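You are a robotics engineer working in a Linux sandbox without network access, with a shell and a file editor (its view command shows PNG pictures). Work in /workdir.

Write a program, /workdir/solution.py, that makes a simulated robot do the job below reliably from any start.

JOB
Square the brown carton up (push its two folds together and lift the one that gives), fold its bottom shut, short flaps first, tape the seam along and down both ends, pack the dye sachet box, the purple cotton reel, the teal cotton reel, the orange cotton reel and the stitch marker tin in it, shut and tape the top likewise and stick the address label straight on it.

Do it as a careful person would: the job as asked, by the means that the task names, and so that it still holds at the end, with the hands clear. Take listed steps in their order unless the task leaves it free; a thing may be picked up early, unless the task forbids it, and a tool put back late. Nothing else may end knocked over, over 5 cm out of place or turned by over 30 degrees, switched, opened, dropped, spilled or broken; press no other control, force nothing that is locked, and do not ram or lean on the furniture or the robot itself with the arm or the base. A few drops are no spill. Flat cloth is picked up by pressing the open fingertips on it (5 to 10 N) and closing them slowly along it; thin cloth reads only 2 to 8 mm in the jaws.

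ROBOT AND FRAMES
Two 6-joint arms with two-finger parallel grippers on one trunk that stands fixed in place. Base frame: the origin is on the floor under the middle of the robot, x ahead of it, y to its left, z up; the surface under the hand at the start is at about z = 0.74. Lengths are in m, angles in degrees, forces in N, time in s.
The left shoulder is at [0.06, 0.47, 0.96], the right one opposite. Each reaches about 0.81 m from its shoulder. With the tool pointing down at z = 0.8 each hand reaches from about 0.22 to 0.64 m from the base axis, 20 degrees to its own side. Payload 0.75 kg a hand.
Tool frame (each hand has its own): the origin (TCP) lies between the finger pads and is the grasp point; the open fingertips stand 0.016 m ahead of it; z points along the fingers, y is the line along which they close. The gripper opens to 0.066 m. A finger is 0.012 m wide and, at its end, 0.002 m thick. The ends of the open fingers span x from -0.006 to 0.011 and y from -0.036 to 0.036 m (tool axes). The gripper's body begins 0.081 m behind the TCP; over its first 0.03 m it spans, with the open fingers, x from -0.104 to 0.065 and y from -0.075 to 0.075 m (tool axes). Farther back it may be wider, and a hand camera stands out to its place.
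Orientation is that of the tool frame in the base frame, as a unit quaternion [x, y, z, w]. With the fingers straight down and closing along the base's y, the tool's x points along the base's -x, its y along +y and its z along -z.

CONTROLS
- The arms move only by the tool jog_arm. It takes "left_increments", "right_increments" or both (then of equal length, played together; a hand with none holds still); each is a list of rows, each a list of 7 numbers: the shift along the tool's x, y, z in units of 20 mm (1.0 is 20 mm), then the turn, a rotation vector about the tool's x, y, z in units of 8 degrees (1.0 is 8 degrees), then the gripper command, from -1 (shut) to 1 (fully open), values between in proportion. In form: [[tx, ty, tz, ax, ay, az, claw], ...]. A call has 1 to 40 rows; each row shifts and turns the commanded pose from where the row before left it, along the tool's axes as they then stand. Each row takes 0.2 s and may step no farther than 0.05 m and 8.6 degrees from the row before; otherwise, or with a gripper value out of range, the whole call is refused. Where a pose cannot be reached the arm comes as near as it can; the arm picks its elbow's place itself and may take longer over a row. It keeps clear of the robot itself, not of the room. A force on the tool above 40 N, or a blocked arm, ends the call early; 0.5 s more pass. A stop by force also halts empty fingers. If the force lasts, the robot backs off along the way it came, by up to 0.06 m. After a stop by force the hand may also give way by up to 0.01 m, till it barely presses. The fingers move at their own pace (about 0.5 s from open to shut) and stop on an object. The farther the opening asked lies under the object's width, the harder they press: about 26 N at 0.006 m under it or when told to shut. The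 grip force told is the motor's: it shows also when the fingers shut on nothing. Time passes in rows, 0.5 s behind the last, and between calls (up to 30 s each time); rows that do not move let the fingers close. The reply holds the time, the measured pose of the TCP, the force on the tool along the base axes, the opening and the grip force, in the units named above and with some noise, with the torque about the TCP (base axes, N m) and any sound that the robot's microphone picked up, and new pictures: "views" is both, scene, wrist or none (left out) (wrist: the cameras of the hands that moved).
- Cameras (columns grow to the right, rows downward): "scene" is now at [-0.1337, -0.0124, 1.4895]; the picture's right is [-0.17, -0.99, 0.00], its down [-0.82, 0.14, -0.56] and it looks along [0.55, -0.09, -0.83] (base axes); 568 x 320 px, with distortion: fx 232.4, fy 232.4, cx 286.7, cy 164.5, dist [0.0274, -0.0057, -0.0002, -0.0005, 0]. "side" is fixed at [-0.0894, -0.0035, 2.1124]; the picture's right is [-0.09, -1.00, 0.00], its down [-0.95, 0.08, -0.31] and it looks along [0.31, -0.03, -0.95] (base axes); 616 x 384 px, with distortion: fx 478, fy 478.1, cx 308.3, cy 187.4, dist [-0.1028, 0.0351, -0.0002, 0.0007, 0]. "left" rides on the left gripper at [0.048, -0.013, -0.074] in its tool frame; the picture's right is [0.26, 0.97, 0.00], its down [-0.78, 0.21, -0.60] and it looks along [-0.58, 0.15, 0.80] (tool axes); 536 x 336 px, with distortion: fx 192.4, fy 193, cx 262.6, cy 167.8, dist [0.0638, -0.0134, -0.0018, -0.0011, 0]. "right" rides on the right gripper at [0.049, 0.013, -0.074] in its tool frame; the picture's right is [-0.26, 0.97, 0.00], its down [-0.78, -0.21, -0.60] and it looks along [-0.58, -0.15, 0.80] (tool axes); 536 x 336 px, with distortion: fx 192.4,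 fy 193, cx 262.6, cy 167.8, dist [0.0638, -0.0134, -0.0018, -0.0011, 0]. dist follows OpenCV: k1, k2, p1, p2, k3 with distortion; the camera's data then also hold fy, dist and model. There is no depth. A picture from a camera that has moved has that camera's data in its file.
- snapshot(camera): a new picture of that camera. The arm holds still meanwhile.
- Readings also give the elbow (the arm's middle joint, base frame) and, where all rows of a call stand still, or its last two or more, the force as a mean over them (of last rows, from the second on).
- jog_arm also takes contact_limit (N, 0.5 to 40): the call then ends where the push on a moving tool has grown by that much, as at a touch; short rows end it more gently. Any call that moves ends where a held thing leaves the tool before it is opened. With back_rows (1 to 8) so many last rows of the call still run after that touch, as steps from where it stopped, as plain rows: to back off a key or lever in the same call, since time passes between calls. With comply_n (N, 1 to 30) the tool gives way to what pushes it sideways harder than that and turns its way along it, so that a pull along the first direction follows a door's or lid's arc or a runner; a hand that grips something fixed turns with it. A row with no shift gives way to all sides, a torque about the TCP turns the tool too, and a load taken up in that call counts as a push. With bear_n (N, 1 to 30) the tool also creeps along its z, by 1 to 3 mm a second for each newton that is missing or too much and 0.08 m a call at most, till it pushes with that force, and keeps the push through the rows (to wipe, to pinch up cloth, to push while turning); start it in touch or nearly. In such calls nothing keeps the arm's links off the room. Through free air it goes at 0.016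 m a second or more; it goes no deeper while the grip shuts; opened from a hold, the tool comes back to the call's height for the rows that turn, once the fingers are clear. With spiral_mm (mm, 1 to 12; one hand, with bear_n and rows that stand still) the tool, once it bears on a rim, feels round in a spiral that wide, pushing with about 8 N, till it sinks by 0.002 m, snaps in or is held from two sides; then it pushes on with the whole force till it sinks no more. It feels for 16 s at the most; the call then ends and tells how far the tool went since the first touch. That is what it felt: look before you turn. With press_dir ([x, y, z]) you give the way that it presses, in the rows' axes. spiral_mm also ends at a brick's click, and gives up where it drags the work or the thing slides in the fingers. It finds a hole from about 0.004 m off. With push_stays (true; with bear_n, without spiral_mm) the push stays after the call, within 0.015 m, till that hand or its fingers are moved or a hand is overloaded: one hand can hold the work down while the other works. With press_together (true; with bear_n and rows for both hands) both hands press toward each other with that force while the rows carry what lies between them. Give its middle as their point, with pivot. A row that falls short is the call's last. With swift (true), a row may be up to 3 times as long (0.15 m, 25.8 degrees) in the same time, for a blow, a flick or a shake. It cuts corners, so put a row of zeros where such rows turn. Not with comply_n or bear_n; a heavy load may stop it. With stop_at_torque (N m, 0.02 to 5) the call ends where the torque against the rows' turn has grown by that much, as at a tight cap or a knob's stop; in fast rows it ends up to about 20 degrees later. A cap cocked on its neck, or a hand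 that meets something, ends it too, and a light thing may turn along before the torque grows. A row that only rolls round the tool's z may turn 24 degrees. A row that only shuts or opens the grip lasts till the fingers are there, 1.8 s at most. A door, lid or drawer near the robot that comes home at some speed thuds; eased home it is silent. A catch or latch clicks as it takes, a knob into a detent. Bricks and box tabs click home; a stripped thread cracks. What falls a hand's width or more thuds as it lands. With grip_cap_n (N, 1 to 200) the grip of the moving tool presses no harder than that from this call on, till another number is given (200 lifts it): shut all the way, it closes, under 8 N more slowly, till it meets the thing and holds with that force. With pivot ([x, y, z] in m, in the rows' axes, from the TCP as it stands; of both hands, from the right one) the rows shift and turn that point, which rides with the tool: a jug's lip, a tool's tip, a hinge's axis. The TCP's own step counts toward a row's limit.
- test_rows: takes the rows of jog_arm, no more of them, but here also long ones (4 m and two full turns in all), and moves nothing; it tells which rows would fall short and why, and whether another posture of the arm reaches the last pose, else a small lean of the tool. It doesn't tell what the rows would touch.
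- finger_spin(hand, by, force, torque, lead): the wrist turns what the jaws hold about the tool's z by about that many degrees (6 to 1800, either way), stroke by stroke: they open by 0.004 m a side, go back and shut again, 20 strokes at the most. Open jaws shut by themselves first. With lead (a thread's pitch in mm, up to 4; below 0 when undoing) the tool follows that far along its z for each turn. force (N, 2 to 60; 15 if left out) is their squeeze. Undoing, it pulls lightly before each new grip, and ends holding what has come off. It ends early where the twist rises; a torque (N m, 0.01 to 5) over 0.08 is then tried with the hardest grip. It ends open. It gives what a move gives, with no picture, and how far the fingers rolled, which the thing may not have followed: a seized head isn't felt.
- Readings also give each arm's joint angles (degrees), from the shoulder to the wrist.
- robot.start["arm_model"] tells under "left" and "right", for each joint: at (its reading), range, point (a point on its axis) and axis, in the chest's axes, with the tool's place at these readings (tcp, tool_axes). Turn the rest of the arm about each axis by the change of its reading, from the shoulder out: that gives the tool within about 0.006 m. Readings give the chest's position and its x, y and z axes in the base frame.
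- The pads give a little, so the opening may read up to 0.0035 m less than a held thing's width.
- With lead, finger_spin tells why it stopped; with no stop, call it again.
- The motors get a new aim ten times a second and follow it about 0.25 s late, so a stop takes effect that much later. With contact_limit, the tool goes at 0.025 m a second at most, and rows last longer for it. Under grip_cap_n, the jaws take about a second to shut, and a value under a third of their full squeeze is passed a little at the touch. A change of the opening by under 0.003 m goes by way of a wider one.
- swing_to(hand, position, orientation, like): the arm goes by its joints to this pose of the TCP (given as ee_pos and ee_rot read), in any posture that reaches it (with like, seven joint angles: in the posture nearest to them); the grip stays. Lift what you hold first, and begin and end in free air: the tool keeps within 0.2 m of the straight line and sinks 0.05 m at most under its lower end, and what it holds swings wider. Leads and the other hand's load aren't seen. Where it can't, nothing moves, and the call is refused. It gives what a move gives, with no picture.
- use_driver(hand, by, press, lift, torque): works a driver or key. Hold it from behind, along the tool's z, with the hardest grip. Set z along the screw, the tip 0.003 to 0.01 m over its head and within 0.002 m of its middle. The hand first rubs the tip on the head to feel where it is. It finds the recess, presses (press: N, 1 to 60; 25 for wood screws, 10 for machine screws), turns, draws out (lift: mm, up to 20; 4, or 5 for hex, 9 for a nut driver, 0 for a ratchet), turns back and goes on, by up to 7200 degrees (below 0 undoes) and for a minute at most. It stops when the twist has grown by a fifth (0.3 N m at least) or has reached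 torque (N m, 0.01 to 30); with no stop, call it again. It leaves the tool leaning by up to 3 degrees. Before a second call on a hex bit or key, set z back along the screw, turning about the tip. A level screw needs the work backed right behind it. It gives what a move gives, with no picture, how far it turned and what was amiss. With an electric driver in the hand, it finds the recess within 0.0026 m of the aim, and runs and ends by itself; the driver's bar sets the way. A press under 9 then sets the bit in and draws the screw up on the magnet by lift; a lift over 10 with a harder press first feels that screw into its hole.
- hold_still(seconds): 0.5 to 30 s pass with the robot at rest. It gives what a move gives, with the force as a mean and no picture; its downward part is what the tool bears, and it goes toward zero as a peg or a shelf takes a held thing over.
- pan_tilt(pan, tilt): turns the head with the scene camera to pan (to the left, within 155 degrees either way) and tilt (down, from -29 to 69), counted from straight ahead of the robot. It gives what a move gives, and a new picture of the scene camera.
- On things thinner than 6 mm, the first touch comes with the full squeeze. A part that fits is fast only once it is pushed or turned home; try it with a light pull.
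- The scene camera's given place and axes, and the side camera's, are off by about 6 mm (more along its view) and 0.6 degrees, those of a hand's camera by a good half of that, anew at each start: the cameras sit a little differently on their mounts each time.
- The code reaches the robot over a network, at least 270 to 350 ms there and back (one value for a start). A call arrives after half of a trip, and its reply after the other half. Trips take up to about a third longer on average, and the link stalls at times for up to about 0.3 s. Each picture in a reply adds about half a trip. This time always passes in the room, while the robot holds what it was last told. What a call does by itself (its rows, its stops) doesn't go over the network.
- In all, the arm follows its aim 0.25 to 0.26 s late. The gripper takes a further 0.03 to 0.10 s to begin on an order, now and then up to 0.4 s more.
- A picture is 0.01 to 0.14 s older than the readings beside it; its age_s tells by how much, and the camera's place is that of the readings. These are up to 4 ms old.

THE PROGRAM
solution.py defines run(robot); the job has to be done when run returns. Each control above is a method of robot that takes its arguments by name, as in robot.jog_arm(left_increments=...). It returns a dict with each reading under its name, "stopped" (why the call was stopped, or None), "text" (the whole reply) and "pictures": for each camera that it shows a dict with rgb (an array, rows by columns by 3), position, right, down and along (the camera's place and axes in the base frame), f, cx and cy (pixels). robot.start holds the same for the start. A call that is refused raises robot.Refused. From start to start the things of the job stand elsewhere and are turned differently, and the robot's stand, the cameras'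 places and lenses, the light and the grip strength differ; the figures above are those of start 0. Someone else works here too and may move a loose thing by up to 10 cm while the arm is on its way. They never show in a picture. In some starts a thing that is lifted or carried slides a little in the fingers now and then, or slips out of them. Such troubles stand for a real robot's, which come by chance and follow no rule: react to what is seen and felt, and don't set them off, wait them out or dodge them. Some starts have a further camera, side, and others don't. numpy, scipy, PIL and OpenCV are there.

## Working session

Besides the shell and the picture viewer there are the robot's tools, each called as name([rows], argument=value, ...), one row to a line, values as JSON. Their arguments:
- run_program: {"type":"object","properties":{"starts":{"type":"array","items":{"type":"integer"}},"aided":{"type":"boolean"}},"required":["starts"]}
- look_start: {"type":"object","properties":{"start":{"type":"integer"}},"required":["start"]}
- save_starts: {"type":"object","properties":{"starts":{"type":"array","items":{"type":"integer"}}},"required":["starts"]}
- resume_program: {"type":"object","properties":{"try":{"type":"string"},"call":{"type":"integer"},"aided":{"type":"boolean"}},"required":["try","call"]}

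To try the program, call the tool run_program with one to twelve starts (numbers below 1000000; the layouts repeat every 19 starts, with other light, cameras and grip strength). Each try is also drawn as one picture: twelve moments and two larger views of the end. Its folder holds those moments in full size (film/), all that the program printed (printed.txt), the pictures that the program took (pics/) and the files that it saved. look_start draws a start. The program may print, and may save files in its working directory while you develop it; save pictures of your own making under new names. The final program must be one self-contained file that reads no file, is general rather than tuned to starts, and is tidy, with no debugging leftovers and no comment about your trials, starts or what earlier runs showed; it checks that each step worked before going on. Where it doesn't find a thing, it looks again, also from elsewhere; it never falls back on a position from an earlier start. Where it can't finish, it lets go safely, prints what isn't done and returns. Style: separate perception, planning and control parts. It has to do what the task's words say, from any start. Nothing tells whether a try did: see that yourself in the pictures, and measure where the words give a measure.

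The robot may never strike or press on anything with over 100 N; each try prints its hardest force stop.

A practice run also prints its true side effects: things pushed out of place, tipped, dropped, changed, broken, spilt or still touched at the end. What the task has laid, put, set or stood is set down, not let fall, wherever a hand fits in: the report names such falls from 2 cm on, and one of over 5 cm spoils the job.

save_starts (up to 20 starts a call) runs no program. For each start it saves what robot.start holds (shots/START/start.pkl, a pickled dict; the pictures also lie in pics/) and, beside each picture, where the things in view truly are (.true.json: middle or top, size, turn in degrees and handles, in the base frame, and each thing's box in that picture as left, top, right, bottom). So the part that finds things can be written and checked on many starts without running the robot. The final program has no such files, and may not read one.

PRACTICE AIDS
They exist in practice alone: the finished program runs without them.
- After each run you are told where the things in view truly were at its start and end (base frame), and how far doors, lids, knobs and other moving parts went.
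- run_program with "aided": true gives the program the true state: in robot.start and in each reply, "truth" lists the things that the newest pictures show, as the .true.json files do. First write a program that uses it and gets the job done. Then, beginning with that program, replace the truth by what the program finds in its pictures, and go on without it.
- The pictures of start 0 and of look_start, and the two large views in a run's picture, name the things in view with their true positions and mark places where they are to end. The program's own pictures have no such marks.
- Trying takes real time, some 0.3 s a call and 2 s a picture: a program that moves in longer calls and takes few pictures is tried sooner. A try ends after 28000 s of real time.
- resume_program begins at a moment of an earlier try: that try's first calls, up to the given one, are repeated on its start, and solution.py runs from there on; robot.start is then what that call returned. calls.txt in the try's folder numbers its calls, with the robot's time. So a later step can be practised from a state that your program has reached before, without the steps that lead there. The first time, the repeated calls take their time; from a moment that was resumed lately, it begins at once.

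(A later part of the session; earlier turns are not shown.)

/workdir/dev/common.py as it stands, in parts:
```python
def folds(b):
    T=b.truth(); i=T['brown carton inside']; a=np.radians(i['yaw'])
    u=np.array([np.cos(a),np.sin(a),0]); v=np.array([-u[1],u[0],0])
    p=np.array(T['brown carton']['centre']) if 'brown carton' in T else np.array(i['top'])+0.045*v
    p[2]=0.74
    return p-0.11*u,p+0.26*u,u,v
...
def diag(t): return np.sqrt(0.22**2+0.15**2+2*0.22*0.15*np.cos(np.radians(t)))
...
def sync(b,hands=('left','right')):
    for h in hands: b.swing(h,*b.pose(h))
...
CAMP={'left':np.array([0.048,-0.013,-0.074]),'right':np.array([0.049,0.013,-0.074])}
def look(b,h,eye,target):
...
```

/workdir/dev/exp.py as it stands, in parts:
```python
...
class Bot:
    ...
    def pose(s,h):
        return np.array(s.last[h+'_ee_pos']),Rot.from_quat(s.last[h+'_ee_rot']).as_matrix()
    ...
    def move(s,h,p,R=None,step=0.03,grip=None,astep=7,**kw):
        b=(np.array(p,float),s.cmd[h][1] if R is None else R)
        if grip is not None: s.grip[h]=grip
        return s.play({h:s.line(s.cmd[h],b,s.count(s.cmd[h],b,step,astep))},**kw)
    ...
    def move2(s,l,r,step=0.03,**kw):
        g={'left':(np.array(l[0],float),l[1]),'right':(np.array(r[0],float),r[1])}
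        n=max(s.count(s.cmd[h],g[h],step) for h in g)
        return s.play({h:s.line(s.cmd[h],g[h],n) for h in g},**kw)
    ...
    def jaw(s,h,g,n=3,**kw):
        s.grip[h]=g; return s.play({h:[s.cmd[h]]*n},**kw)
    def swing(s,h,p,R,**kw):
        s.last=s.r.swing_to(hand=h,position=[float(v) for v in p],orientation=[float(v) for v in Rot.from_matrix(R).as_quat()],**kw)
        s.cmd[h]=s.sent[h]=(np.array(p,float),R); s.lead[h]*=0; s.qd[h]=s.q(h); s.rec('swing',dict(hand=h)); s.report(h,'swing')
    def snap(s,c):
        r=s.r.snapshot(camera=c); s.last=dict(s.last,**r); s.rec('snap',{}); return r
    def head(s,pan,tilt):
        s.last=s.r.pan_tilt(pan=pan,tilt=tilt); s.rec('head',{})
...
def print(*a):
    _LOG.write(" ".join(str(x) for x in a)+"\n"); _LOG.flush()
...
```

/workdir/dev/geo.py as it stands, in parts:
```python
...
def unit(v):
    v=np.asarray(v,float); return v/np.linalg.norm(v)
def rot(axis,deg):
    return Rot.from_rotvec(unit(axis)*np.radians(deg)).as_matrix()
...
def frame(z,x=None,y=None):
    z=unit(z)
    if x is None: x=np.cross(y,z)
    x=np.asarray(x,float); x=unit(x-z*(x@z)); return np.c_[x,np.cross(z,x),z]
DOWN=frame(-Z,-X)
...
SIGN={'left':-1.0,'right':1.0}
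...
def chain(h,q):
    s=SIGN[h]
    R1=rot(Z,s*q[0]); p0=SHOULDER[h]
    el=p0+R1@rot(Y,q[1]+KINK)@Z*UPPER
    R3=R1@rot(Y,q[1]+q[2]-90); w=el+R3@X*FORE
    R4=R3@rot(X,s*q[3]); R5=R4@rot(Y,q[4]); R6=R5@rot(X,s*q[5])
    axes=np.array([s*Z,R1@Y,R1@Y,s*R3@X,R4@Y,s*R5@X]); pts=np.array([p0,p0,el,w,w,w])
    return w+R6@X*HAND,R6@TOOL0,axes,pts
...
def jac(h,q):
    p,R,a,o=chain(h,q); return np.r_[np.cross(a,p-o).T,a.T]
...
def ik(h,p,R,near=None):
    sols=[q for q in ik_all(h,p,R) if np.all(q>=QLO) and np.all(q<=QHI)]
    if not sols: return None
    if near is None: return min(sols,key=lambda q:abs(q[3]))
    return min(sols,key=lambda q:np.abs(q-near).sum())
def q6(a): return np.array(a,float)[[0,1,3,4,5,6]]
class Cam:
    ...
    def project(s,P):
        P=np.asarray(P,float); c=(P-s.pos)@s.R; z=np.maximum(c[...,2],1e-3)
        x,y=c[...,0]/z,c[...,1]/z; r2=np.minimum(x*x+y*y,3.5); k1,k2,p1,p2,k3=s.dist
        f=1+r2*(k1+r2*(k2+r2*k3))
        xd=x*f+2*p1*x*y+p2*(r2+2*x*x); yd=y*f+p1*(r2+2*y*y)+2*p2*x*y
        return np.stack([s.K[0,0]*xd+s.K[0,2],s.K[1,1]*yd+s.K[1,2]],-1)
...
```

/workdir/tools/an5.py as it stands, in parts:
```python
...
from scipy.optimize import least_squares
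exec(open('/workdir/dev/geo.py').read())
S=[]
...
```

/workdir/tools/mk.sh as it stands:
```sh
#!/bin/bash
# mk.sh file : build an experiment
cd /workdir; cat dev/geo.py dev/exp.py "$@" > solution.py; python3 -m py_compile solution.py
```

View /workdir/view/a.png

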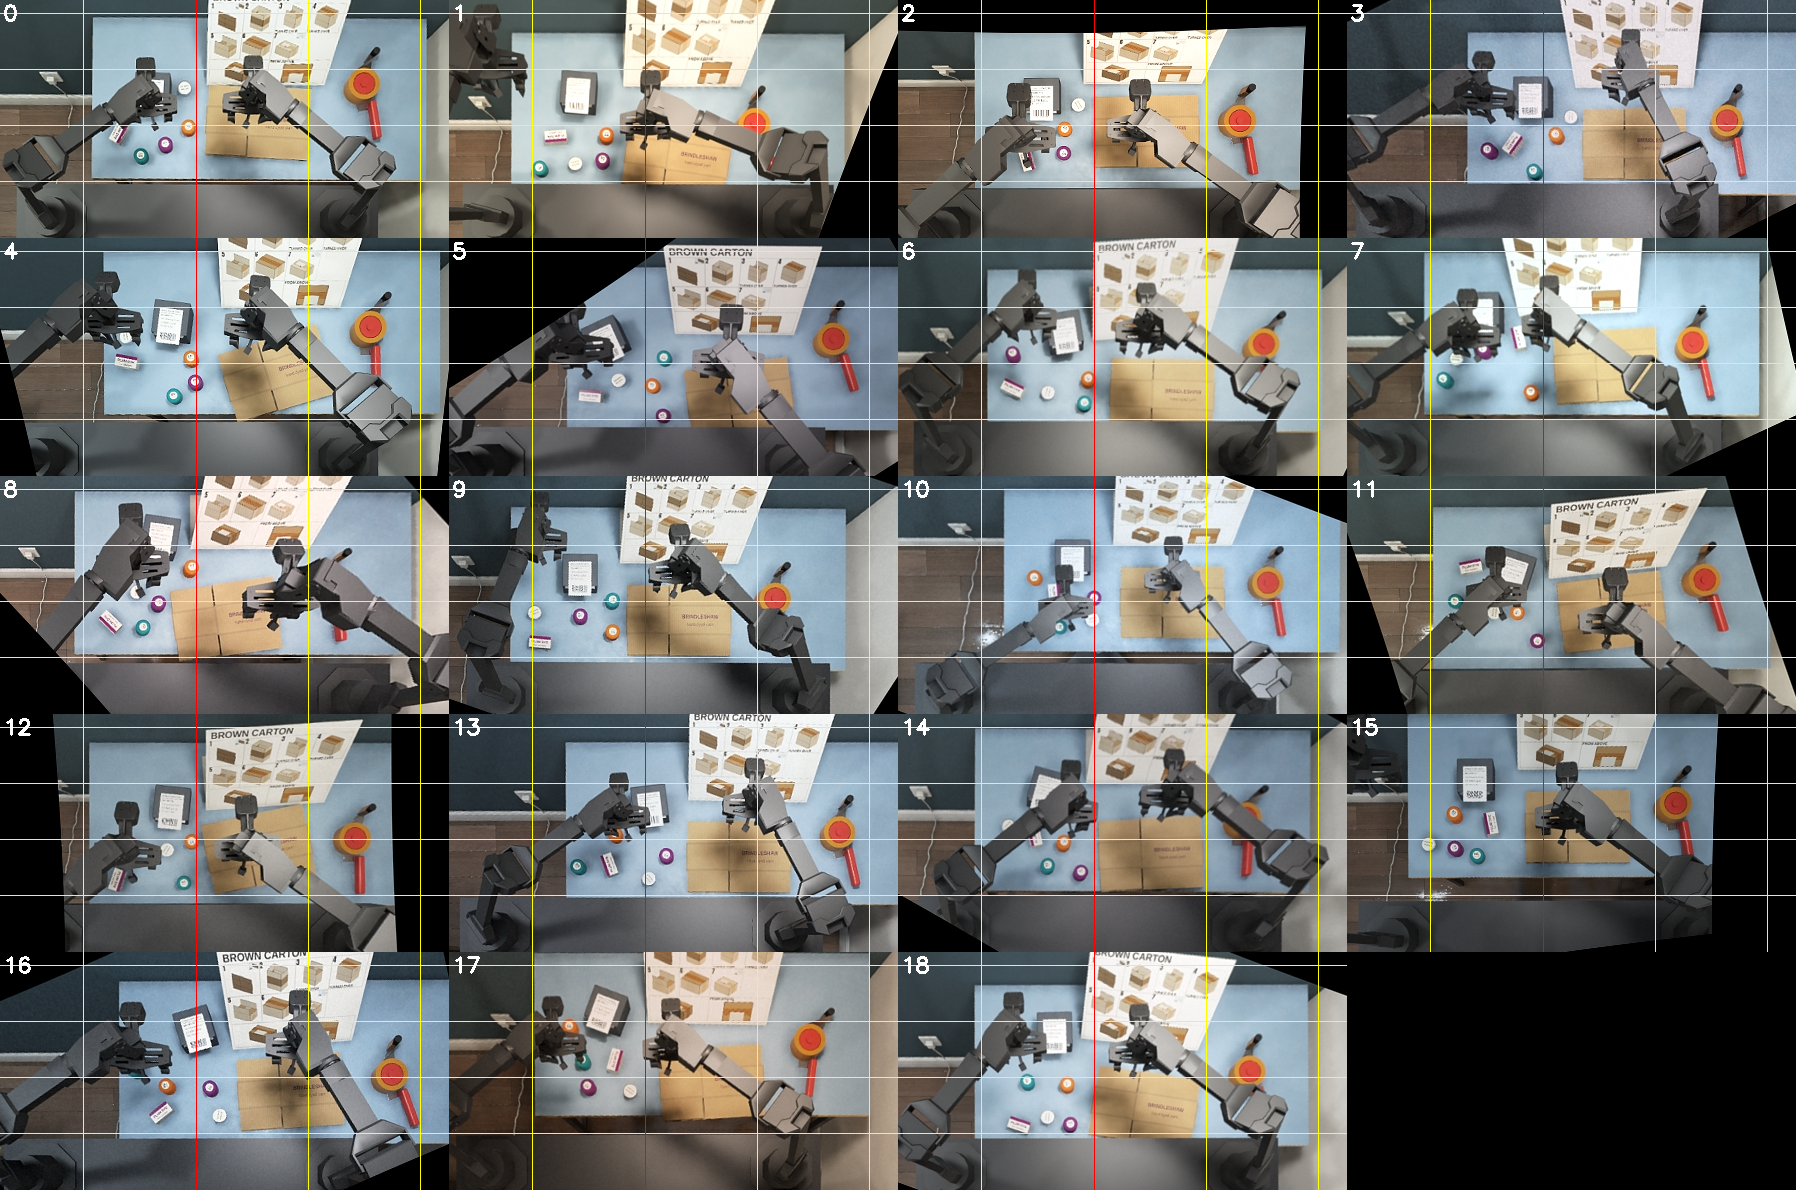

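```bash
cd /workdir
cat > dev/e23.py <<'E'
def go(b):
    A,C,u,v=folds(b); M=(A+C)/2
    rng=np.random.default_rng(5); sync(b); b.head(-15,52)
    b.move2(([0.25,0.3,1.1],DOWN),([0.25,-0.45,1.1],DOWN),views='scene')
    for h in('left','right'):
        s=-SIGN[h]; n=0
        while n<22:
            p=np.array([rng.uniform(0.2,0.4),M[1]+s*rng.uniform(-0.05,0.3),rng.uniform(0.86,1.02)])
            R=rot(rot(Z,rng.uniform(0,360))@X,rng.uniform(0,55))@rot(Z,rng.uniform(-180,180))@DOWN
            q=ik(h,p,R,b.q(h)); al=R@unit([-0.58,0.15*s,0.8]); eye=p+R@CAMP[h]
            if q is None or abs(q[3])>90 or q[4]<15 or q[4]>115 or abs(q[5])>160 or q[2]<25 or (p-R[:,2]*0.2)[0]>0.46: continue
            if al@unit(M-eye)<0.9 or np.linalg.norm(M-eye)>0.36: continue
            if min((p+R@np.array(c))[2] for c in((-0.104,0,-0.08),(0.065,0,-0.08),(0,0.075,-0.08),(0,-0.075,-0.08)))<0.9: continue
            n+=1
            b.move(h,np.r_[b.cmd[h][0][:2],1.03]) if ik(h,np.r_[b.cmd[h][0][:2],1.03],b.cmd[h][1]) is not None else None
            try: b.swing(h,p,R)
            except Exception as e: print('refused',e); continue
            b.last=b.r.hold_still(seconds=0.5); b.snap(h)
            if n%4==0:
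                for d in (X*0.02,-X*0.02,Y*0.02,-Y*0.02): b.move(h,p+d,views='wrist') if ik(h,p+d,R) is not None else None
        b.swing(h,[0.25,s*0.4,1.1],DOWN)
E
tools/mk.sh dev/common.py dev/e23.py
```

```text
(no output)
```

run_program(starts=[15,2], aided=true)

```text
start 15: the program ran to its end; ended at 303 s after 217 calls; force stops 0; side effects: none; picture: runs/042_start15/film.png
truly, at the start (base frame, m): brown carton middle [0.442, -0.045, 0.742], turned -90.0 degrees; dye sachet box middle [0.449, 0.183, 0.755], turned 10.0 degrees; brown carton inside top [0.397, -0.045, 0.818], turned -90.0 degrees; purple cotton reel middle [0.362, 0.306, 0.761], turned -159.0 degrees; teal cotton reel middle [0.337, 0.23, 0.761], turned -80.0 degrees; orange cotton reel middle [0.479, 0.308, 0.761], turned -128.0 degrees; stitch marker tin middle [0.38, 0.399, 0.753], turned 77.0 degrees; address label middle [0.562, 0.23, 0.815], turned -90.0 degrees; brown carton left bottom flap middle [0.357, -0.01, 0.748], turned to 0.0 degrees (shut 90.0, open 0.0); brown carton front bottom flap middle [0.353, -0.045, 0.742], turned to 0.0 degrees (shut 90.0, open 0.0); brown carton left wall middle [0.442, -0.01, 0.748], turned to 2.0 degrees (shut 90.0, open 0.0); brown carton back bottom flap middle [0.353, -0.195, 0.751], turned to 0.0 degrees (shut 90.0, open 0.0); brown carton left top flap middle [0.527, -0.01, 0.748], turned to 0.0 degrees (shut 90.0, open 0.0); brown carton back wall middle [0.442, -0.195, 0.751], turned to 178.0 degrees (shut 90.0, open 0.0); brown carton front top flap middle [0.531, -0.045, 0.742], turned to 0.0 degrees (shut 90.0, open 0.0); brown carton back top flap middle [0.531, -0.195, 0.751], turned to 0.0 degrees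 (shut 90.0, open 0.0)
truly, at the end (base frame, m): brown carton middle [0.442, -0.045, 0.742], turned -90.0 degrees; dye sachet box middle [0.449, 0.183, 0.755], turned 10.0 degrees; brown carton inside top [0.397, -0.045, 0.818], turned -90.0 degrees; purple cotton reel middle [0.362, 0.306, 0.761], turned -159.0 degrees; teal cotton reel middle [0.337, 0.23, 0.761], turned -80.0 degrees; orange cotton reel middle [0.479, 0.308, 0.761], turned -128.0 degrees; stitch marker tin middle [0.38, 0.399, 0.753], turned 77.0 degrees; address label middle [0.562, 0.23, 0.815], turned -90.0 degrees; red tape gun middle [0.471, -0.456, 0.769], turned 10.0 degrees; brown carton back bottom flap middle [0.353, -0.195, 0.751], turned to 0.0 degrees (shut 90.0, open 0.0); brown carton back wall middle [0.442, -0.195, 0.751], turned to 178.0 degrees (shut 90.0, open 0.0)
truly, parts that move: brown carton left bottom flap turns from 90 (shut) to 0 (open) degrees: 0 at the start, 0 to 0 on the way, 0 at the end; brown carton front bottom flap turns from 90 (shut) to 0 (open) degrees: 0 at the start, 0 to 0 on the way, 0 at the end; brown carton left wall turns from 90 (shut) to 0 (open) degrees: 2 at the start, 2 to 2 on the way, 2 at the end; brown carton back bottom flap turns from 90 (shut) to 0 (open) degrees: 0 at the start, 0 to 0 on the way, 0 at the end; brown carton left top flap turns from 90 (shut) to 0 (open) degrees: 0 at the start, 0 to 0 on the way, 0 at the end; brown carton back wall turns from 90 (shut) to 0 (open) degrees: 178 at the start, 178 to 178 on the way, 178 at the end; brown carton front top flap turns from 90 (shut) to 0 (open) degrees: 0 at the start, 0 to 0 on the way, 0 at the end; brown carton back top flap turns from 90 (shut) to 0 (open) degrees: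 0 at the start, 0 to 0 on the way, 0 at the end

start 2: the program ran to its end; ended at 305 s after 215 calls; force stops 0; side effects: none; picture: runs/042_start2/film.png
truly, at the start (base frame, m): brown carton middle [0.374, -0.109, 0.742], turned -90.0 degrees; dye sachet box middle [0.275, 0.239, 0.755], turned -164.0 degrees; brown carton inside top [0.329, -0.109, 0.818], turned -90.0 degrees; purple cotton reel middle [0.298, 0.109, 0.761], turned 97.0 degrees; teal cotton reel middle [0.398, 0.306, 0.761], turned -82.0 degrees; orange cotton reel middle [0.381, 0.105, 0.761], turned -106.0 degrees; stitch marker tin middle [0.467, 0.058, 0.753], turned 30.0 degrees; address label middle [0.462, 0.18, 0.815], turned -90.0 degrees; brown carton left wall middle [0.374, -0.074, 0.748], turned to 2.0 degrees (shut 90.0, open 0.0); brown carton left bottom flap middle [0.289, -0.074, 0.748], turned to 0.0 degrees (shut 90.0, open 0.0); brown carton front bottom flap middle [0.285, -0.109, 0.742], turned to 0.0 degrees (shut 90.0, open 0.0); brown carton left top flap middle [0.459, -0.073, 0.748], turned to 0.0 degrees (shut 90.0, open 0.0); brown carton front top flap middle [0.463, -0.108, 0.742], turned to 0.0 degrees (shut 90.0, open 0.0); brown carton back wall middle [0.375, -0.259, 0.751], turned to 178.0 degrees (shut 90.0, open 0.0); brown carton back bottom flap middle [0.286, -0.259, 0.751], turned to 0.0 degrees (shut 90.0, open 0.0); brown carton back top flap middle [0.464, -0.258, 0.751], turned to 0.0 degrees (shut 90.0, open 0.0)
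truly, at the end (base frame, m): dye sachet box middle [0.275, 0.239, 0.755], turned -164.0 degrees; brown carton inside top [0.329, -0.109, 0.818], turned -90.0 degrees; purple cotton reel middle [0.298, 0.109, 0.761], turned 97.0 degrees; teal cotton reel middle [0.398, 0.306, 0.761], turned -82.0 degrees; orange cotton reel middle [0.381, 0.105, 0.761], turned -106.0 degrees; stitch marker tin middle [0.467, 0.058, 0.753], turned 30.0 degrees; address label middle [0.462, 0.18, 0.815], turned -90.0 degrees; red tape gun middle [0.371, -0.506, 0.769], turned 10.0 degrees; brown carton back bottom flap middle [0.286, -0.259, 0.751], turned to 0.0 degrees (shut 90.0, open 0.0); brown carton back wall middle [0.375, -0.259, 0.751], turned to 178.0 degrees (shut 90.0, open 0.0); brown carton back top flap middle [0.464, -0.258, 0.751], turned to 0.0 degrees (shut 90.0, open 0.0)
truly, parts that move: brown carton left wall turns from 90 (shut) to 0 (open) degrees: 2 at the start, 2 to 2 on the way, 2 at the end; brown carton left bottom flap turns from 90 (shut) to 0 (open) degrees: 0 at the start, 0 to 0 on the way, 0 at the end; brown carton front bottom flap turns from 90 (shut) to 0 (open) degrees: 0 at the start, 0 to 0 on the way, 0 at the end; brown carton left top flap turns from 90 (shut) to 0 (open) degrees: 0 at the start, 0 to 0 on the way, 0 at the end; brown carton front top flap turns from 90 (shut) to 0 (open) degrees: 0 at the start, 0 to 0 on the way, 0 at the end; brown carton back wall turns from 90 (shut) to 0 (open) degrees: 178 at the start, 178 to 178 on the way, 178 at the end; brown carton back bottom flap turns from 90 (shut) to 0 (open) degrees: 0 at the start, 0 to 0 on the way, 0 at the end; brown carton back top flap turns from 90 (shut)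 to 0 (open) degrees: 0 at the start, 0 to 0 on the way, 0 at the end
```

```bash
cd /workdir && python3 - <<'E'
import pickle,numpy as np,cv2
exec(open('dev/geo.py').read())
L=pickle.load(open('runs/042_start2/log.pkl','rb'))
P=[(i,c,p) for i,e in enumerate(L) if e['pics'] for c,p in e['pics'].items() if c in('left','right') and e['name']=='snap']
print(len(P))
ims=[]
c=np.array([0.374,-0.109,0.743]); 
for i,cn,p in P[::4][:12]:
    im=p['rgb'].copy(); C=Cam(p)
    cs=np.array([[0.1275,0.113],[0.1275,-0.263],[-0.1275,-0.263],[-0.1275,0.113],[0.1275,0.113]])
    for a,b in zip(cs,cs[1:]):
        pts=C.project(c+np.c_[np.linspace(a,b,30),np.zeros(30)]); cv2.polylines(im,[pts.round().astype(np.int32)],False,(255,0,0),1)
    cv2.putText(im,f'{i}{cn}',(3,14),0,0.5,(255,255,0),1); ims.append(im)
while len(ims)%3: ims.append(ims[0]*0)
cv2.imwrite('view/a.png',np.vstack([np.hstack(ims[i:i+3]) for i in range(0,len(ims),3)])[...,::-1])
for t in L[3]['r']['truth']:
    if 'carton' in t['name']: print(t)
E
```

```text
44
{'name': 'brown carton', 'centre': [0.374, -0.109, 0.742], 'size': [0.22, 0.101, 0.004], 'yaw': -90.0, 'tilt': 0, 'foot_top_z': [0.74, 0.743]}
{'name': 'brown carton inside', 'top': [0.329, -0.109, 0.818], 'size': [0.208, 0.138], 'yaw': -90.0}
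{'name': 'brown carton left wall', 'centre': [0.374, -0.074, 0.748], 'moves': 'turns', 'axis': [-1.0, -0.01, 0.0], 'pivot': [0.374, -0.149, 0.749], 'now': 2.0, 'shut_open': [90.0, 0.0]}
{'name': 'brown carton left bottom flap', 'centre': [0.289, -0.074, 0.748], 'handles': [[0.259, -0.099, 0.749]], 'moves': 'turns', 'axis': [0.01, -1.0, 0.03], 'pivot': [0.327, -0.074, 0.748], 'now': 0.0, 'shut_open': [90.0, 0.0]}
{'name': 'brown carton front bottom flap', 'centre': [0.285, -0.109, 0.742], 'handles': [[0.255, -0.074, 0.742]], 'moves': 'turns', 'axis': [-0.01, 1.0, 0.0], 'pivot': [0.323, -0.109, 0.742], 'now': 0.0, 'shut_open': [90.0, 0.0]}
{'name': 'brown carton left top flap', 'centre': [0.459, -0.073, 0.748], 'handles': [[0.488, -0.073, 0.748]], 'moves': 'turns', 'axis': [-0.01, 1.0, -0.03], 'pivot': [0.42, -0.073, 0.748], 'now': 0.0, 'shut_open': [90.0, 0.0]}
{'name': 'brown carton front top flap', 'centre': [0.463, -0.108, 0.742], 'handles': [[0.493, -0.108, 0.742]], 'moves': 'turns', 'axis': [0.01, -1.0, 0.0], 'pivot': [0.425, -0.108, 0.742], 'now': 0.0, 'shut_open': [90.0, 0.0]}
{'name': 'brown carton back wall', 'centre': [0.375, -0.259, 0.751], 'moves': 'turns', 'axis': [-1.0, -0.01, 0.0], 'pivot': [0.376, -0.369, 0.749], 'now': 178.0, 'shut_open': [90.0, 0.0]}
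{'name': 'brown carton back bottom flap', 'centre': [0.286, -0.259, 0.751], 'handles': [[0.257, -0.295, 0.751]], 'moves': 'turns', 'axis': [0.01, -1.0, 0.0], 'pivot': [0.325, -0.259, 0.751], 'now': 0.0, 'shut_open': [90.0, 0.0]}
{'name': 'brown carton back top flap', 'centre': [0.464, -0.258, 0.751], 'handles': [[0.494, -0.258, 0.751]], 'moves': 'turns', 'axis': [-0.01, 1.0, 0.0], 'pivot': [0.426, -0.258, 0.751], 'now': 0.0, 'shut_open': [90.0, 0.0]}
```

View /workdir/view/a.png

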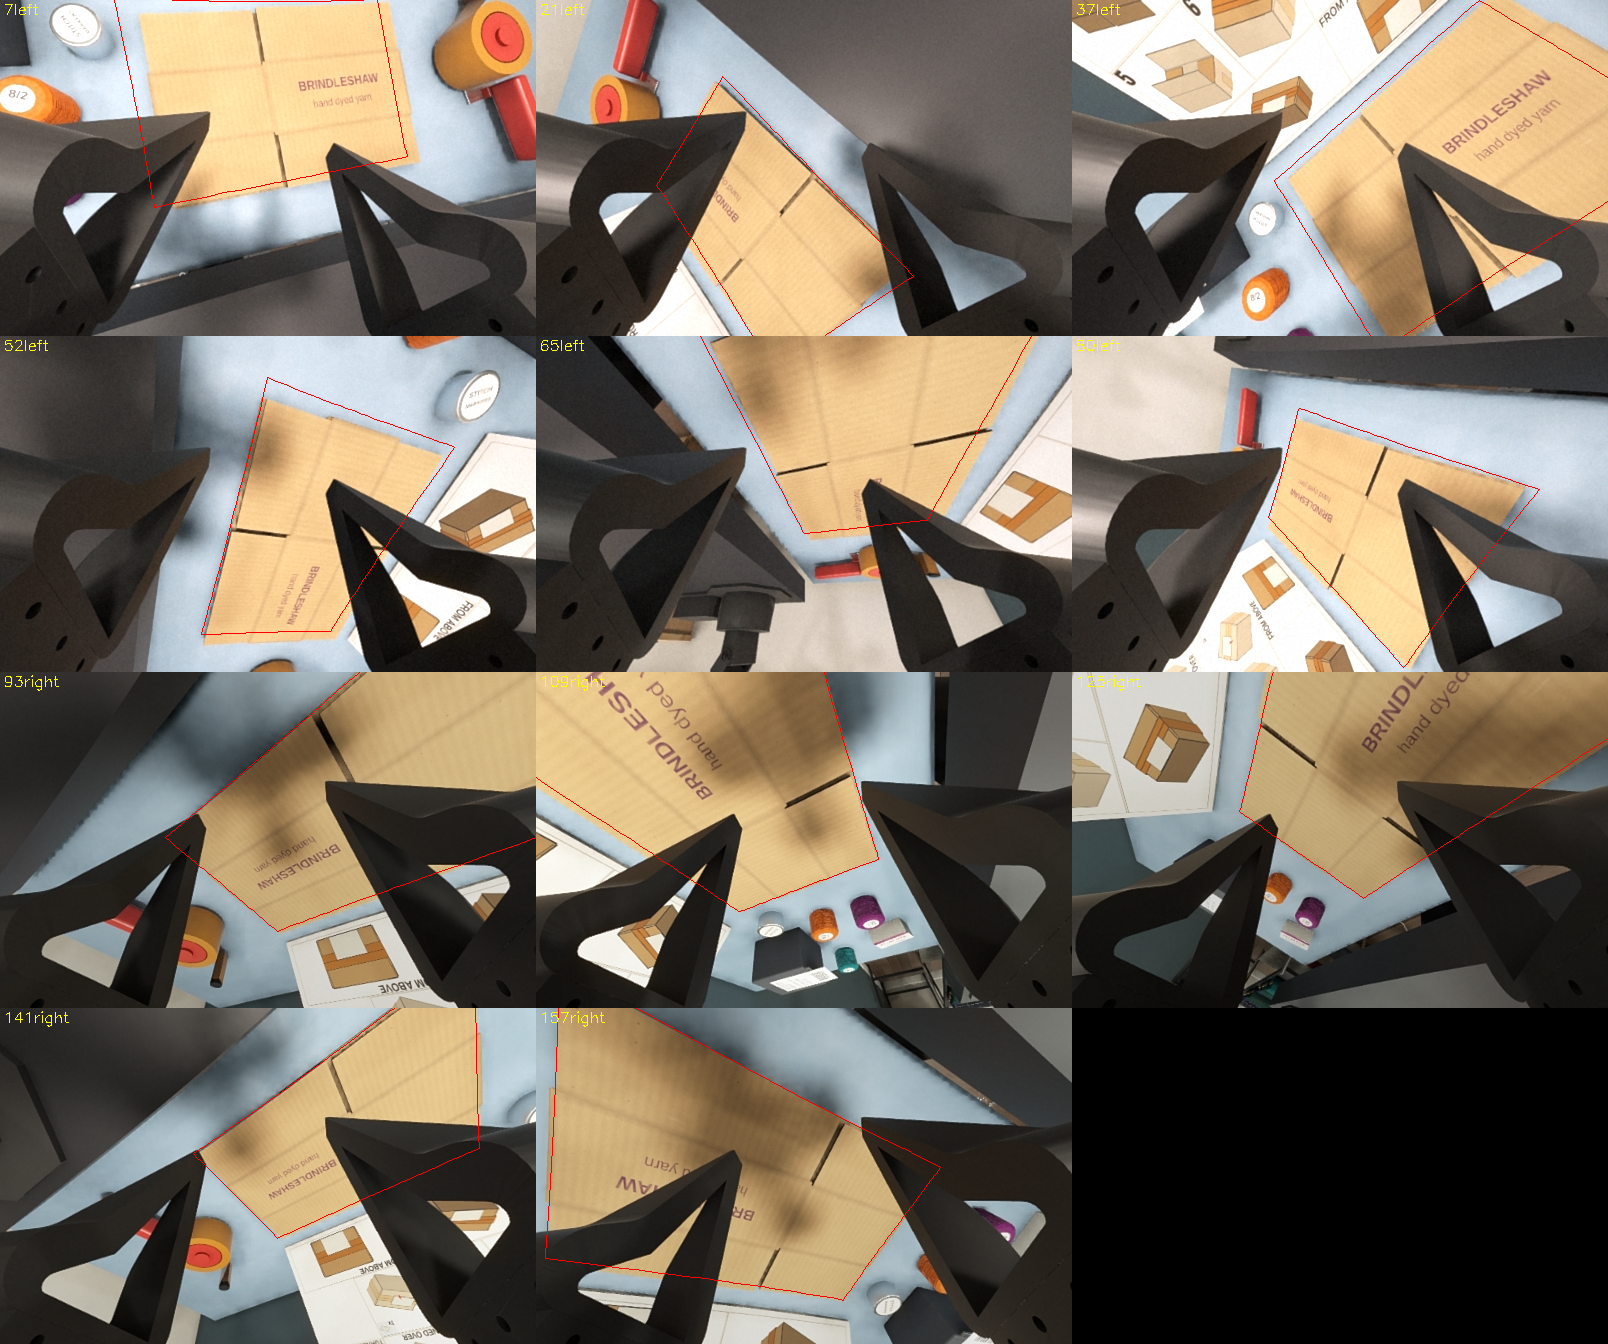

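```bash
cd /workdir && cat > tools/an7.py <<'E'
import sys,glob,pickle,numpy as np
from scipy.optimize import least_squares
exec(open('/workdir/dev/geo.py').read())
def brown(rgb):
    f=cv2.GaussianBlur(rgb.astype(np.float32),(0,0),0.8); return (f[...,0]-f[...,2])/(f.sum(-1)+30),f.mean(-1)
def fitcam(p,tcp,c,yaw):
    ch,lum=brown(p['rgb']); C=Cam(p); pos0,R0=C.pos.copy(),C.R.copy()
    u=rot(Z,yaw)@X; v=np.cross(Z,u); P=[];N=[];T=[]
    for a in np.arange(-0.1,0.255,0.005):
        for s in(1,-1): P.append(c+u*a+s*v*0.1275+Z*(0.007 if a>0.045 else -0.0)); N.append(s*v); T.append(u)
    for w in np.arange(-0.12,0.121,0.005):
        if 0.04<abs(w)<0.06 or abs(w)>0.115: continue
        e=0.003 if abs(w)<0.05 else -0.002
        P.append(c-u*(0.11+e)+v*w+Z*0.001); N.append(-u); T.append(v); P.append(c+u*(0.26+e)+v*w+Z*0.006); N.append(u); T.append(v)
    P,N,T=map(np.array,(P,N,T))
    def proj(x,Q):
        D=Rot.from_rotvec(np.radians(x[:3])).as_matrix(); C.R=D@R0; C.pos=tcp+D@(pos0-tcp)+x[3:]/1000; return C.project(Q)
    x=np.zeros(6); sig=np.r_[[4]*3,[8]*3]
    for R in(28,20,12,6,4,3):
        uv=proj(x,P); t=proj(x,P+T*1e-3)-uv; n=np.c_[-t[:,1],t[:,0]]; n/=np.linalg.norm(n,axis=1)[:,None]+1e-9; n*=np.sign(((proj(x,P+N*1e-3)-uv)*n).sum(1))[:,None]
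        k=np.arange(-R-3,R+4); S=(uv[:,None]+n[:,None]*k[None,:,None]).astype(np.float32)
        pr=cv2.remap(ch,S[...,0],S[...,1],cv2.INTER_LINEAR,borderMode=cv2.BORDER_REPLICATE); lu=cv2.remap(lum,S[...,0],S[...,1],cv2.INTER_LINEAR)
        g=(pr[:,2:-4]-pr[:,4:-2])*(pr[:,:-6]>0.1)*(lu[:,6:]>70)*(pr[:,6:]<0.05)
        j=np.clip(g.argmax(1),1,g.shape[1]-2); i=np.arange(len(j)); g2=pr[:,2:-4]-pr[:,4:-2]; a,b,c_=g2[i,j-1],g2[i,j],g2[i,j+1]
        d=j-R+np.clip(0.5*(a-c_)/np.minimum(a-2*b+c_,-1e-6),-.5,.5)
        ok=(g[i,j]>0.05)&(uv>3).all(1)&(uv<[532,332]).all(1)&((P-C.pos)@C.R[:,2]>0.03)
        tg=uv+n*d[:,None]
        f=least_squares(lambda x:np.r_[((proj(x,P[ok])-tg[ok])*n[ok]).sum(1)*0.5,x/sig],x,loss='cauchy',f_scale=max(0.5,R/8)); x=f.x
    r=f.fun[:-6]*2; cov=np.linalg.inv(f.jac.T@f.jac)
    return x,np.sqrt(np.diag(cov)),ok.sum(),np.median(abs(r))
out={}
for run in sorted(glob.glob('runs/042*')):
    L=pickle.load(open(run+'/log.pkl','rb')); T={t['name']:t for t in L[3]['r']['truth']}
    c=np.array(T['brown carton']['centre']); ax=T['brown carton left wall']; a,b=np.array(T['brown carton']['centre']),np.array(T['brown carton back wall']['centre']); yaw=np.degrees(np.arctan2((b-a)[1],(b-a)[0]))
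    for i,e in enumerate(L):
        if not e['pics'] or i<4 or e['name'] in('swing',): continue
        for h,p in e['pics'].items():
            if h not in SIGN: continue
            r=e['r']; R=Rot.from_quat(r[h+'_ee_rot']).as_matrix()
            x,s,n,med=fitcam(p,np.array(r[h+'_ee_pos']),c,yaw); q=q6(r[h+'_joint angles'])
            out.setdefault((run,h),[]).append((q,x,s,n,med,e['name'],R))
            if run.endswith('t2') and len(out[run,h])<15: print(i,h,e['name'],np.round(q),'rot',np.round(x[:3],1),'tool',np.round(R.T@x[:3],1),'pos',np.round(x[3:],1),'sd',np.round(s[[0,3]],1),n,round(med,2))
pickle.dump(out,open('/tmp/hid.pkl','wb'))
E
python3 tools/an7.py
```

```text
7 left snap [  81.   40.   67.  -43.   55. -101.] rot [ 1.8 -0.6  0.8] tool [ 1.9 -0.   0.7] pos [6.9 8.2 3.4] sd [0.3 1.8] 169 0.33
10 left snap [ 60.  36.  65.  -7.  69. -10.] rot [ 2.3  0.7 -0.5] tool [-0.   2.3  0.8] pos [-1.3  3.3  2.9] sd [0.2 4.4] 158 0.2
13 left snap [58. 30. 92. 23. 41. 17.] rot [ 1.2  0.7 -1.7] tool [-0.6  1.8  1.2] pos [-2.9 -0.8 -0.8] sd [0.4 1. ] 175 0.22
16 left snap [ 59.  48.  38.   0.  89. -81.] rot [ 2.3  0.6 -0.7] tool [2.2 0.9 0.7] pos [-0.1  8.3  4.4] sd [0.3 3.6] 169 0.18
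17 left jog [ 57.  53.  30.   0.  92. -83.] rot [ 2.2  0.7 -0.7] tool [2.2 0.8 0.8] pos [-0.7  8.4  3.6] sd [0.3 5.1] 170 0.18
18 left jog [ 61.  46.  45.   0.  85. -79.] rot [ 2.1  0.7 -0.7] tool [2.1 0.8 0.7] pos [0.6 8.1 4.4] sd [0.3 3. ] 168 0.17
19 left jog [ 58.  43.  50.   0.  83. -82.] rot [ 2.2  0.5 -0.8] tool [2.  1.  0.8] pos [-0.5  7.7  4.4] sd [0.3 4.2] 180 0.2
21 left snap [70. 37. 75. 37. 40. 68.] rot [ 0.6  0.7 -2.1] tool [-1.5  1.4  1. ] pos [2.9 4.2 0.2] sd [0.9 0.9] 127 0.25
24 left snap [ 47.  38.  78.  54.  60. -66.] rot [ 0.3  0.5 -2.3] tool [1.7 1.2 1.1] pos [-7.1  2.2  2.3] sd [0.7 4.6] 108 0.13
27 left snap [ 58.  30.  89.  54.  40. -10.] rot [ 0.4  0.7 -2.6] tool [0.4 2.4 1.3] pos [-4.4 -0.3  3. ] sd [0.4 1.4] 193 0.16
30 left snap [ 56.  34.  75.  -2.  49. -58.] rot [ 2.2  0.8 -0.8] tool [1.8 1.4 1. ] pos [-1.   5.7 -0.2] sd [0.2 2.5] 187 0.14
31 left jog [ 54.  37.  71.  -1.  50. -60.] rot [ 2.3  0.8 -0.8] tool [1.9 1.4 1.1] pos [-1.1  5.4 -0.3] sd [0.2 2.4] 181 0.15
32 left jog [ 58.  33.  78.  -3.  47. -55.] rot [ 2.1  0.6 -0.8] tool [1.6 1.4 1. ] pos [-1.1  5.8  0.3] sd [0.2 2.5] 173 0.21
33 left jog [ 54.  32.  80.  -2.  47. -59.] rot [ 2.1  0.9 -1. ] tool [1.9 1.2 1.1] pos [-0.6  4.8 -0.9] sd [0.3 3. ] 186 0.14
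87 right snap [  23.   -5.  136.    6.   40. -119.] rot [ 0.  -0.6  0.2] tool [ 0.4  0.4 -0.2] pos [-3.6 -0.2 -3.9] sd [0.3 2.6] 143 0.16
90 right snap [68. 26. 91. -9. 90. 16.] rot [-0.8 -0.3 -0.1] tool [0.7 0.5 0.2] pos [ 2.4  3.5 -2.2] sd [0.4 0.7] 183 0.33
93 right snap [ 51.   8. 117.   4.  59.  73.] rot [-1.2  0.6 -0. ] tool [1.4 0.1 0.1] pos [ 2.6  3.6 -0.2] sd [0.6 1.8] 94 0.17
96 right snap [ 45.   4. 118.   2.  60. -16.] rot [-0.6  0.4  0.1] tool [-0.   0.7 -0.1] pos [ 2.1  0.2 -0.3] sd [0.4 1.8] 132 0.27
97 right jog [ 43.   6. 115.   2.  60. -18.] rot [-0.6  0.7  0.1] tool [-0.3  0.9 -0.1] pos [2.8 0.3 0.3] sd [0.4 2. ] 125 0.25
98 right jog [ 48.   2. 121.   2.  59. -13.] rot [-0.5  0.2  0.2] tool [ 0.1  0.6 -0.2] pos [ 1.9  0.  -0.7] sd [0.4 1.2] 133 0.35
99 right jog [ 48.   6. 115.   2.  60. -13.] rot [-0.5  0.3  0.3] tool [-0.   0.6 -0.2] pos [ 1.2 -0.7 -0.5] sd [0.4 1.6] 129 0.3
100 right jog [ 42.   2. 121.   2.  59. -18.] rot [-0.6  0.4  0.1] tool [-0.   0.7 -0.1] pos [ 1.8  0.3 -0.3] sd [0.4 1.8] 126 0.29
103 right snap [ 28.  -1. 113.  -6.  65. -80.] rot [-0.5  0.  -0.2] tool [-0.2  0.4  0.1] pos [ 0.   1.  -0.8] sd [0.3 3.8] 164 0.26
106 right snap [ 40.  12. 113.  18.  67.  51.] rot [-0.8  0.1  0.3] tool [ 0.9 -0.1  0. ] pos [ 0.7  0.1 -2.6] sd [0.4 1.1] 117 0.15
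109 right snap [ 46.  11. 115.   8.  52. -38.] rot [-0.1  0.1  0.2] tool [-0.1  0.2 -0.2] pos [ 0.3 -2.3 -1.5] sd [0.5 1.7] 111 0.27
112 right snap [ 64.   6. 114.  -2.  61.  80.] rot [-0.6  0.3  0.2] tool [ 0.7  0.2 -0.2] pos [ 3.4 -0.6 -0.1] sd [0.7 0.9] 150 0.16
113 right jog [ 62.   8. 112.  -2.  61.  78.] rot [-0.5  0.2  0.1] tool [ 0.5  0.  -0.1] pos [ 2.1 -1.1 -0.6] sd [0.7 0.9] 157 0.13
114 right jog [ 68.   5. 116.  -2.  60.  84.] rot [-0.6  0.3  0.2] tool [ 0.7  0.2 -0.2] pos [ 3.7 -0.1  0.1] sd [0.6 0.8] 151 0.14
```

```bash
cd /workdir && sed -i 's|return x,np.sqrt(np.diag(cov)),ok.sum(),np.median(abs(r))|Jm=f.jac[:-6]; H=Jm.T@Jm; gm=Jm.T@f.fun[:-6]\n    return x,(H,gm),ok.sum(),np.median(abs(r))|; /if run.endswith/d' tools/an7.py && python3 tools/an7.py && cat > tools/an8.py <<'E'
import sys,pickle,numpy as np
from scipy.optimize import least_squares
exec(open('/workdir/dev/geo.py').read())
out=pickle.load(open('/tmp/hid.pkl','rb')); K=list(out)
D=[]
for k,key in enumerate(K):
    h=key[1]
    for q,x,(H,gm),n,med,name,R in out[key]:
        if n<90 or med>0.4: continue
        p,R,a,o=chain(h,q); el,w=o[2],o[3]
        g=np.array([sum(m*np.cross(c-o[j],-Z)@a[j] for c,jm,m in((el,1,1.155),(w,2,0.064),(w+R[:,2]*0.1-R[:,0]*0.012,5,1)) if j<=jm) for j in range(6)])
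        J=jac(h,q); J=np.r_[J[3:],J[:3]*1000*np.pi/180]
        Hs=np.linalg.inv(np.linalg.inv(H+np.diag(1/np.r_[[4]*3,[8]*3]**2))+np.diag(np.r_[[.1]*3,[.7]*3]**2))
        D.append((k,q,x,np.linalg.cholesky(Hs).T,J,g,R,p))
def pred(y,d,mode):
    k,q,x,W,J,g,R,p=d; o=y[12*k:12*k+12]; sh=y[48:]
    e=o[:6]+sh[:6]*g*(mode>0)+sh[6:12]*np.tanh(g/np.array([1,.01,.01,.003,.005,.001]))*(mode>1)
    return J@e+np.r_[R@o[6:9],R@o[9:12]]
for mode in(0,1,2):
    sig=np.r_[np.tile(np.r_[[2]*6,[.35]*3,[3]*3],4),[1,5,5,50,50,300],[2]*6]
    f=least_squares(lambda y:np.r_[np.concatenate([d[3]@(pred(y,d,mode)-d[2]) for d in D]),y/sig],np.zeros(60),loss='soft_l1')
    y=f.x; print('mode',mode,'cost %.0f'%f.cost,len(D))
    for k in range(4):
        r=np.array([pred(y,d,mode)-d[2] for d in D if d[0]==k]); print(' ',K[k][0][-7:],K[k][1],np.round(y[12*k:12*k+12],2),'med res',np.round(np.median(abs(r),0),1))
    print('  shared',np.round(y[48:],2))
    if mode==2:
        for k in range(4):
            t=np.array([d[4]@(y[12*k:12*k+6]+y[48:54]*d[5]) for d in D if d[0]==k]); print('  hand error mean',np.round(t.mean(0),1),'sd',np.round(t.std(0),1))
E
python3 tools/an8.py
```

```text
mode 0 cost 212 157
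  start15 left [-0.39  0.08  0.06  0.58  0.59  0.91  0.29  0.08 -0.03  0.62  0.19  0.46] med res [0.2 0.2 0.1 0.8 0.8 0.8]
  start15 right [ 0.47  1.01 -0.98 -1.96  1.59 -2.15 -0.02 -0.3  -0.05 -7.21 -0.1   5.15] med res [0.3 0.3 0.1 1.4 1.9 0.7]
  _start2 left [-0.1   0.49 -1.   -0.59  2.29 -0.68  0.12  0.18  0.02 -0.34 -3.01 -1.78] med res [0.2 0.4 0.1 1.7 0.8 1.5]
  _start2 right [ 0.05  0.55 -0.48 -0.31  0.43  0.25  0.16  0.01  0.01 -0.89  0.37  0.15] med res [0.1 0.3 0.1 0.9 0.6 0.7]
  shared [0. 0. 0. 0. 0. 0. 0. 0. 0. 0. 0. 0.]
mode 1 cost 200 157
  start15 left [-0.4   0.34  0.05  0.58  0.59  0.86  0.29  0.08 -0.02  0.6   0.12  0.66] med res [0.2 0.2 0.1 0.8 0.9 1. ]
  start15 right [ 0.48  1.18 -1.02 -1.97  1.68 -2.15 -0.03 -0.27 -0.05 -7.35 -0.1   5.54] med res [0.3 0.3 0.1 1.3 1.9 0.8]
  _start2 left [-0.12  0.8  -1.07 -0.56  2.35 -0.7   0.1   0.17  0.02 -0.34 -3.05 -1.72] med res [0.2 0.4 0.1 1.7 0.8 1.4]
  _start2 right [ 0.06  0.64 -0.44 -0.32  0.46  0.25  0.15  0.02  0.01 -0.98  0.37  0.48] med res [0.1 0.3 0.1 0.9 0.7 0.6]
  shared [-0.   -0.3  -0.09  0.33  1.27 24.03  0.    0.    0.    0.    0.    0.  ]
mode 2 cost 199 157
  start15 left [-0.41 -0.24  0.54  0.58  0.59  0.86  0.29  0.08 -0.02  0.66  0.13  0.58] med res [0.2 0.2 0.1 0.7 0.8 1. ]
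  start15 right [ 0.48  0.58 -0.52 -1.97  1.68 -2.14 -0.02 -0.26 -0.05 -7.35 -0.14  5.63] med res [0.3 0.3 0.1 1.3 1.9 0.8]
  _start2 left [-0.12  0.22 -0.58 -0.56  2.36 -0.71  0.1   0.18  0.02 -0.3  -3.09 -1.79] med res [0.2 0.4 0.1 1.7 0.7 1.4]
  _start2 right [ 0.06  0.03  0.06 -0.32  0.46  0.25  0.15  0.03  0.01 -0.97  0.35  0.52] med res [0.1 0.3 0.1 0.9 0.7 0.6]
  shared [ 0.   -0.3  -0.17  1.18  0.85 26.67  0.    0.59 -0.49 -0.03  0.02 -0.01]
  hand error mean [0.1 1.  1.3 0.  4.1 1.7] sd [0.3 0.2 0.2 0.9 0.5 0.7]
  hand error mean [-2.1 -0.4  3.3 -0.  -3.7  0.2] sd [0.6 0.3 0.4 1.5 1.2 1.7]
  hand error mean [ 1.6  0.1 -0.8 -0.1  5.3  2.6] sd [0.5 0.4 0.8 2.1 1.4 1.3]
  hand error mean [-0.4  0.1 -0.  -0.7 -1.4  0.7] sd [0.2 0.1 0.1 0.5 0.5 0.4]
```

```bash
cd /workdir
cat > dev/e24.py <<'E'
def go(b):
    sync(b); P=np.array([0.30,-0.12,0.98])
    b.swing('left',[0.25,0.35,1.1],DOWN)
    n=0
    for yaw in (0,90,180):
        R=rot(Z,yaw-20)@DOWN
        b.swing('right',P,R)
        if n==0: look(b,'left',np.array([0.21,0.13,1.06]),P+Z*0.08); n=1
        for g in (1,0.5,-1) if yaw==0 else (0.5,):
            b.jaw('right',g,n=5); b.snap('left')
    b.swing('right',P+Z*0.08-Y*0.02,frame(unit([-0.34,0.94,0]),Z))
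    for g in (1,0.5,-1): b.jaw('right',g,n=5); b.snap('left')
E
tools/mk.sh dev/common.py dev/e24.py
```

```text
(no output)
```

run_program(starts=[15], aided=true)

```text
start 15: the program ran to its end; ended at 36 s after 25 calls; force stops 0; side effects: none; picture: runs/043_start15/film.png
truly, at the start (base frame, m): brown carton middle [0.442, -0.045, 0.742], turned -90.0 degrees; dye sachet box middle [0.449, 0.183, 0.755], turned 10.0 degrees; brown carton inside top [0.397, -0.045, 0.818], turned -90.0 degrees; purple cotton reel middle [0.362, 0.306, 0.761], turned -159.0 degrees; teal cotton reel middle [0.337, 0.23, 0.761], turned -80.0 degrees; orange cotton reel middle [0.479, 0.308, 0.761], turned -128.0 degrees; stitch marker tin middle [0.38, 0.399, 0.753], turned 77.0 degrees; address label middle [0.562, 0.23, 0.815], turned -90.0 degrees; brown carton left bottom flap middle [0.357, -0.01, 0.748], turned to 0.0 degrees (shut 90.0, open 0.0); brown carton front bottom flap middle [0.353, -0.045, 0.742], turned to 0.0 degrees (shut 90.0, open 0.0); brown carton left wall middle [0.442, -0.01, 0.748], turned to 2.0 degrees (shut 90.0, open 0.0); brown carton back bottom flap middle [0.353, -0.195, 0.751], turned to 0.0 degrees (shut 90.0, open 0.0); brown carton left top flap middle [0.527, -0.01, 0.748], turned to 0.0 degrees (shut 90.0, open 0.0); brown carton back wall middle [0.442, -0.195, 0.751], turned to 178.0 degrees (shut 90.0, open 0.0); brown carton front top flap middle [0.531, -0.045, 0.742], turned to 0.0 degrees (shut 90.0, open 0.0); brown carton back top flap middle [0.531, -0.195, 0.751], turned to 0.0 degrees (shut 90.0, open 0.0)
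truly, at the end (base frame, m): dye sachet box middle [0.449, 0.183, 0.755], turned 10.0 degrees; brown carton inside top [0.397, -0.045, 0.818], turned -90.0 degrees; purple cotton reel middle [0.362, 0.306, 0.761], turned -159.0 degrees; teal cotton reel middle [0.337, 0.23, 0.761], turned -80.0 degrees; orange cotton reel middle [0.479, 0.308, 0.761], turned -128.0 degrees; stitch marker tin middle [0.38, 0.399, 0.753], turned 77.0 degrees; address label middle [0.562, 0.23, 0.815], turned -90.0 degrees; brown carton back bottom flap middle [0.353, -0.195, 0.751], turned to 0.0 degrees (shut 90.0, open 0.0); brown carton left bottom flap middle [0.357, -0.01, 0.748], turned to 0.0 degrees (shut 90.0, open 0.0); brown carton front bottom flap middle [0.353, -0.045, 0.742], turned to 0.0 degrees (shut 90.0, open 0.0); brown carton back wall middle [0.442, -0.195, 0.751], turned to 178.0 degrees (shut 90.0, open 0.0); brown carton left wall middle [0.442, -0.01, 0.748], turned to 2.0 degrees (shut 90.0, open 0.0); brown carton back top flap middle [0.531, -0.195, 0.751], turned to 0.0 degrees (shut 90.0, open 0.0); brown carton front top flap middle [0.531, -0.045, 0.742], turned to 0.0 degrees (shut 90.0, open 0.0); brown carton left top flap middle [0.527, -0.01, 0.748], turned to 0.0 degrees (shut 90.0, open 0.0)
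truly, parts that move: brown carton left bottom flap turns from 90 (shut) to 0 (open) degrees: 0 at the start, 0 to 0 on the way, 0 at the end; brown carton front bottom flap turns from 90 (shut) to 0 (open) degrees: 0 at the start, 0 to 0 on the way, 0 at the end; brown carton left wall turns from 90 (shut) to 0 (open) degrees: 2 at the start, 2 to 2 on the way, 2 at the end; brown carton back bottom flap turns from 90 (shut) to 0 (open) degrees: 0 at the start, 0 to 0 on the way, 0 at the end; brown carton left top flap turns from 90 (shut) to 0 (open) degrees: 0 at the start, 0 to 0 on the way, 0 at the end; brown carton back wall turns from 90 (shut) to 0 (open) degrees: 178 at the start, 178 to 178 on the way, 178 at the end; brown carton front top flap turns from 90 (shut) to 0 (open) degrees: 0 at the start, 0 to 0 on the way, 0 at the end; brown carton back top flap turns from 90 (shut) to 0 (open) degrees: 0 at the start, 0 to 0 on the way, 0 at the end
```

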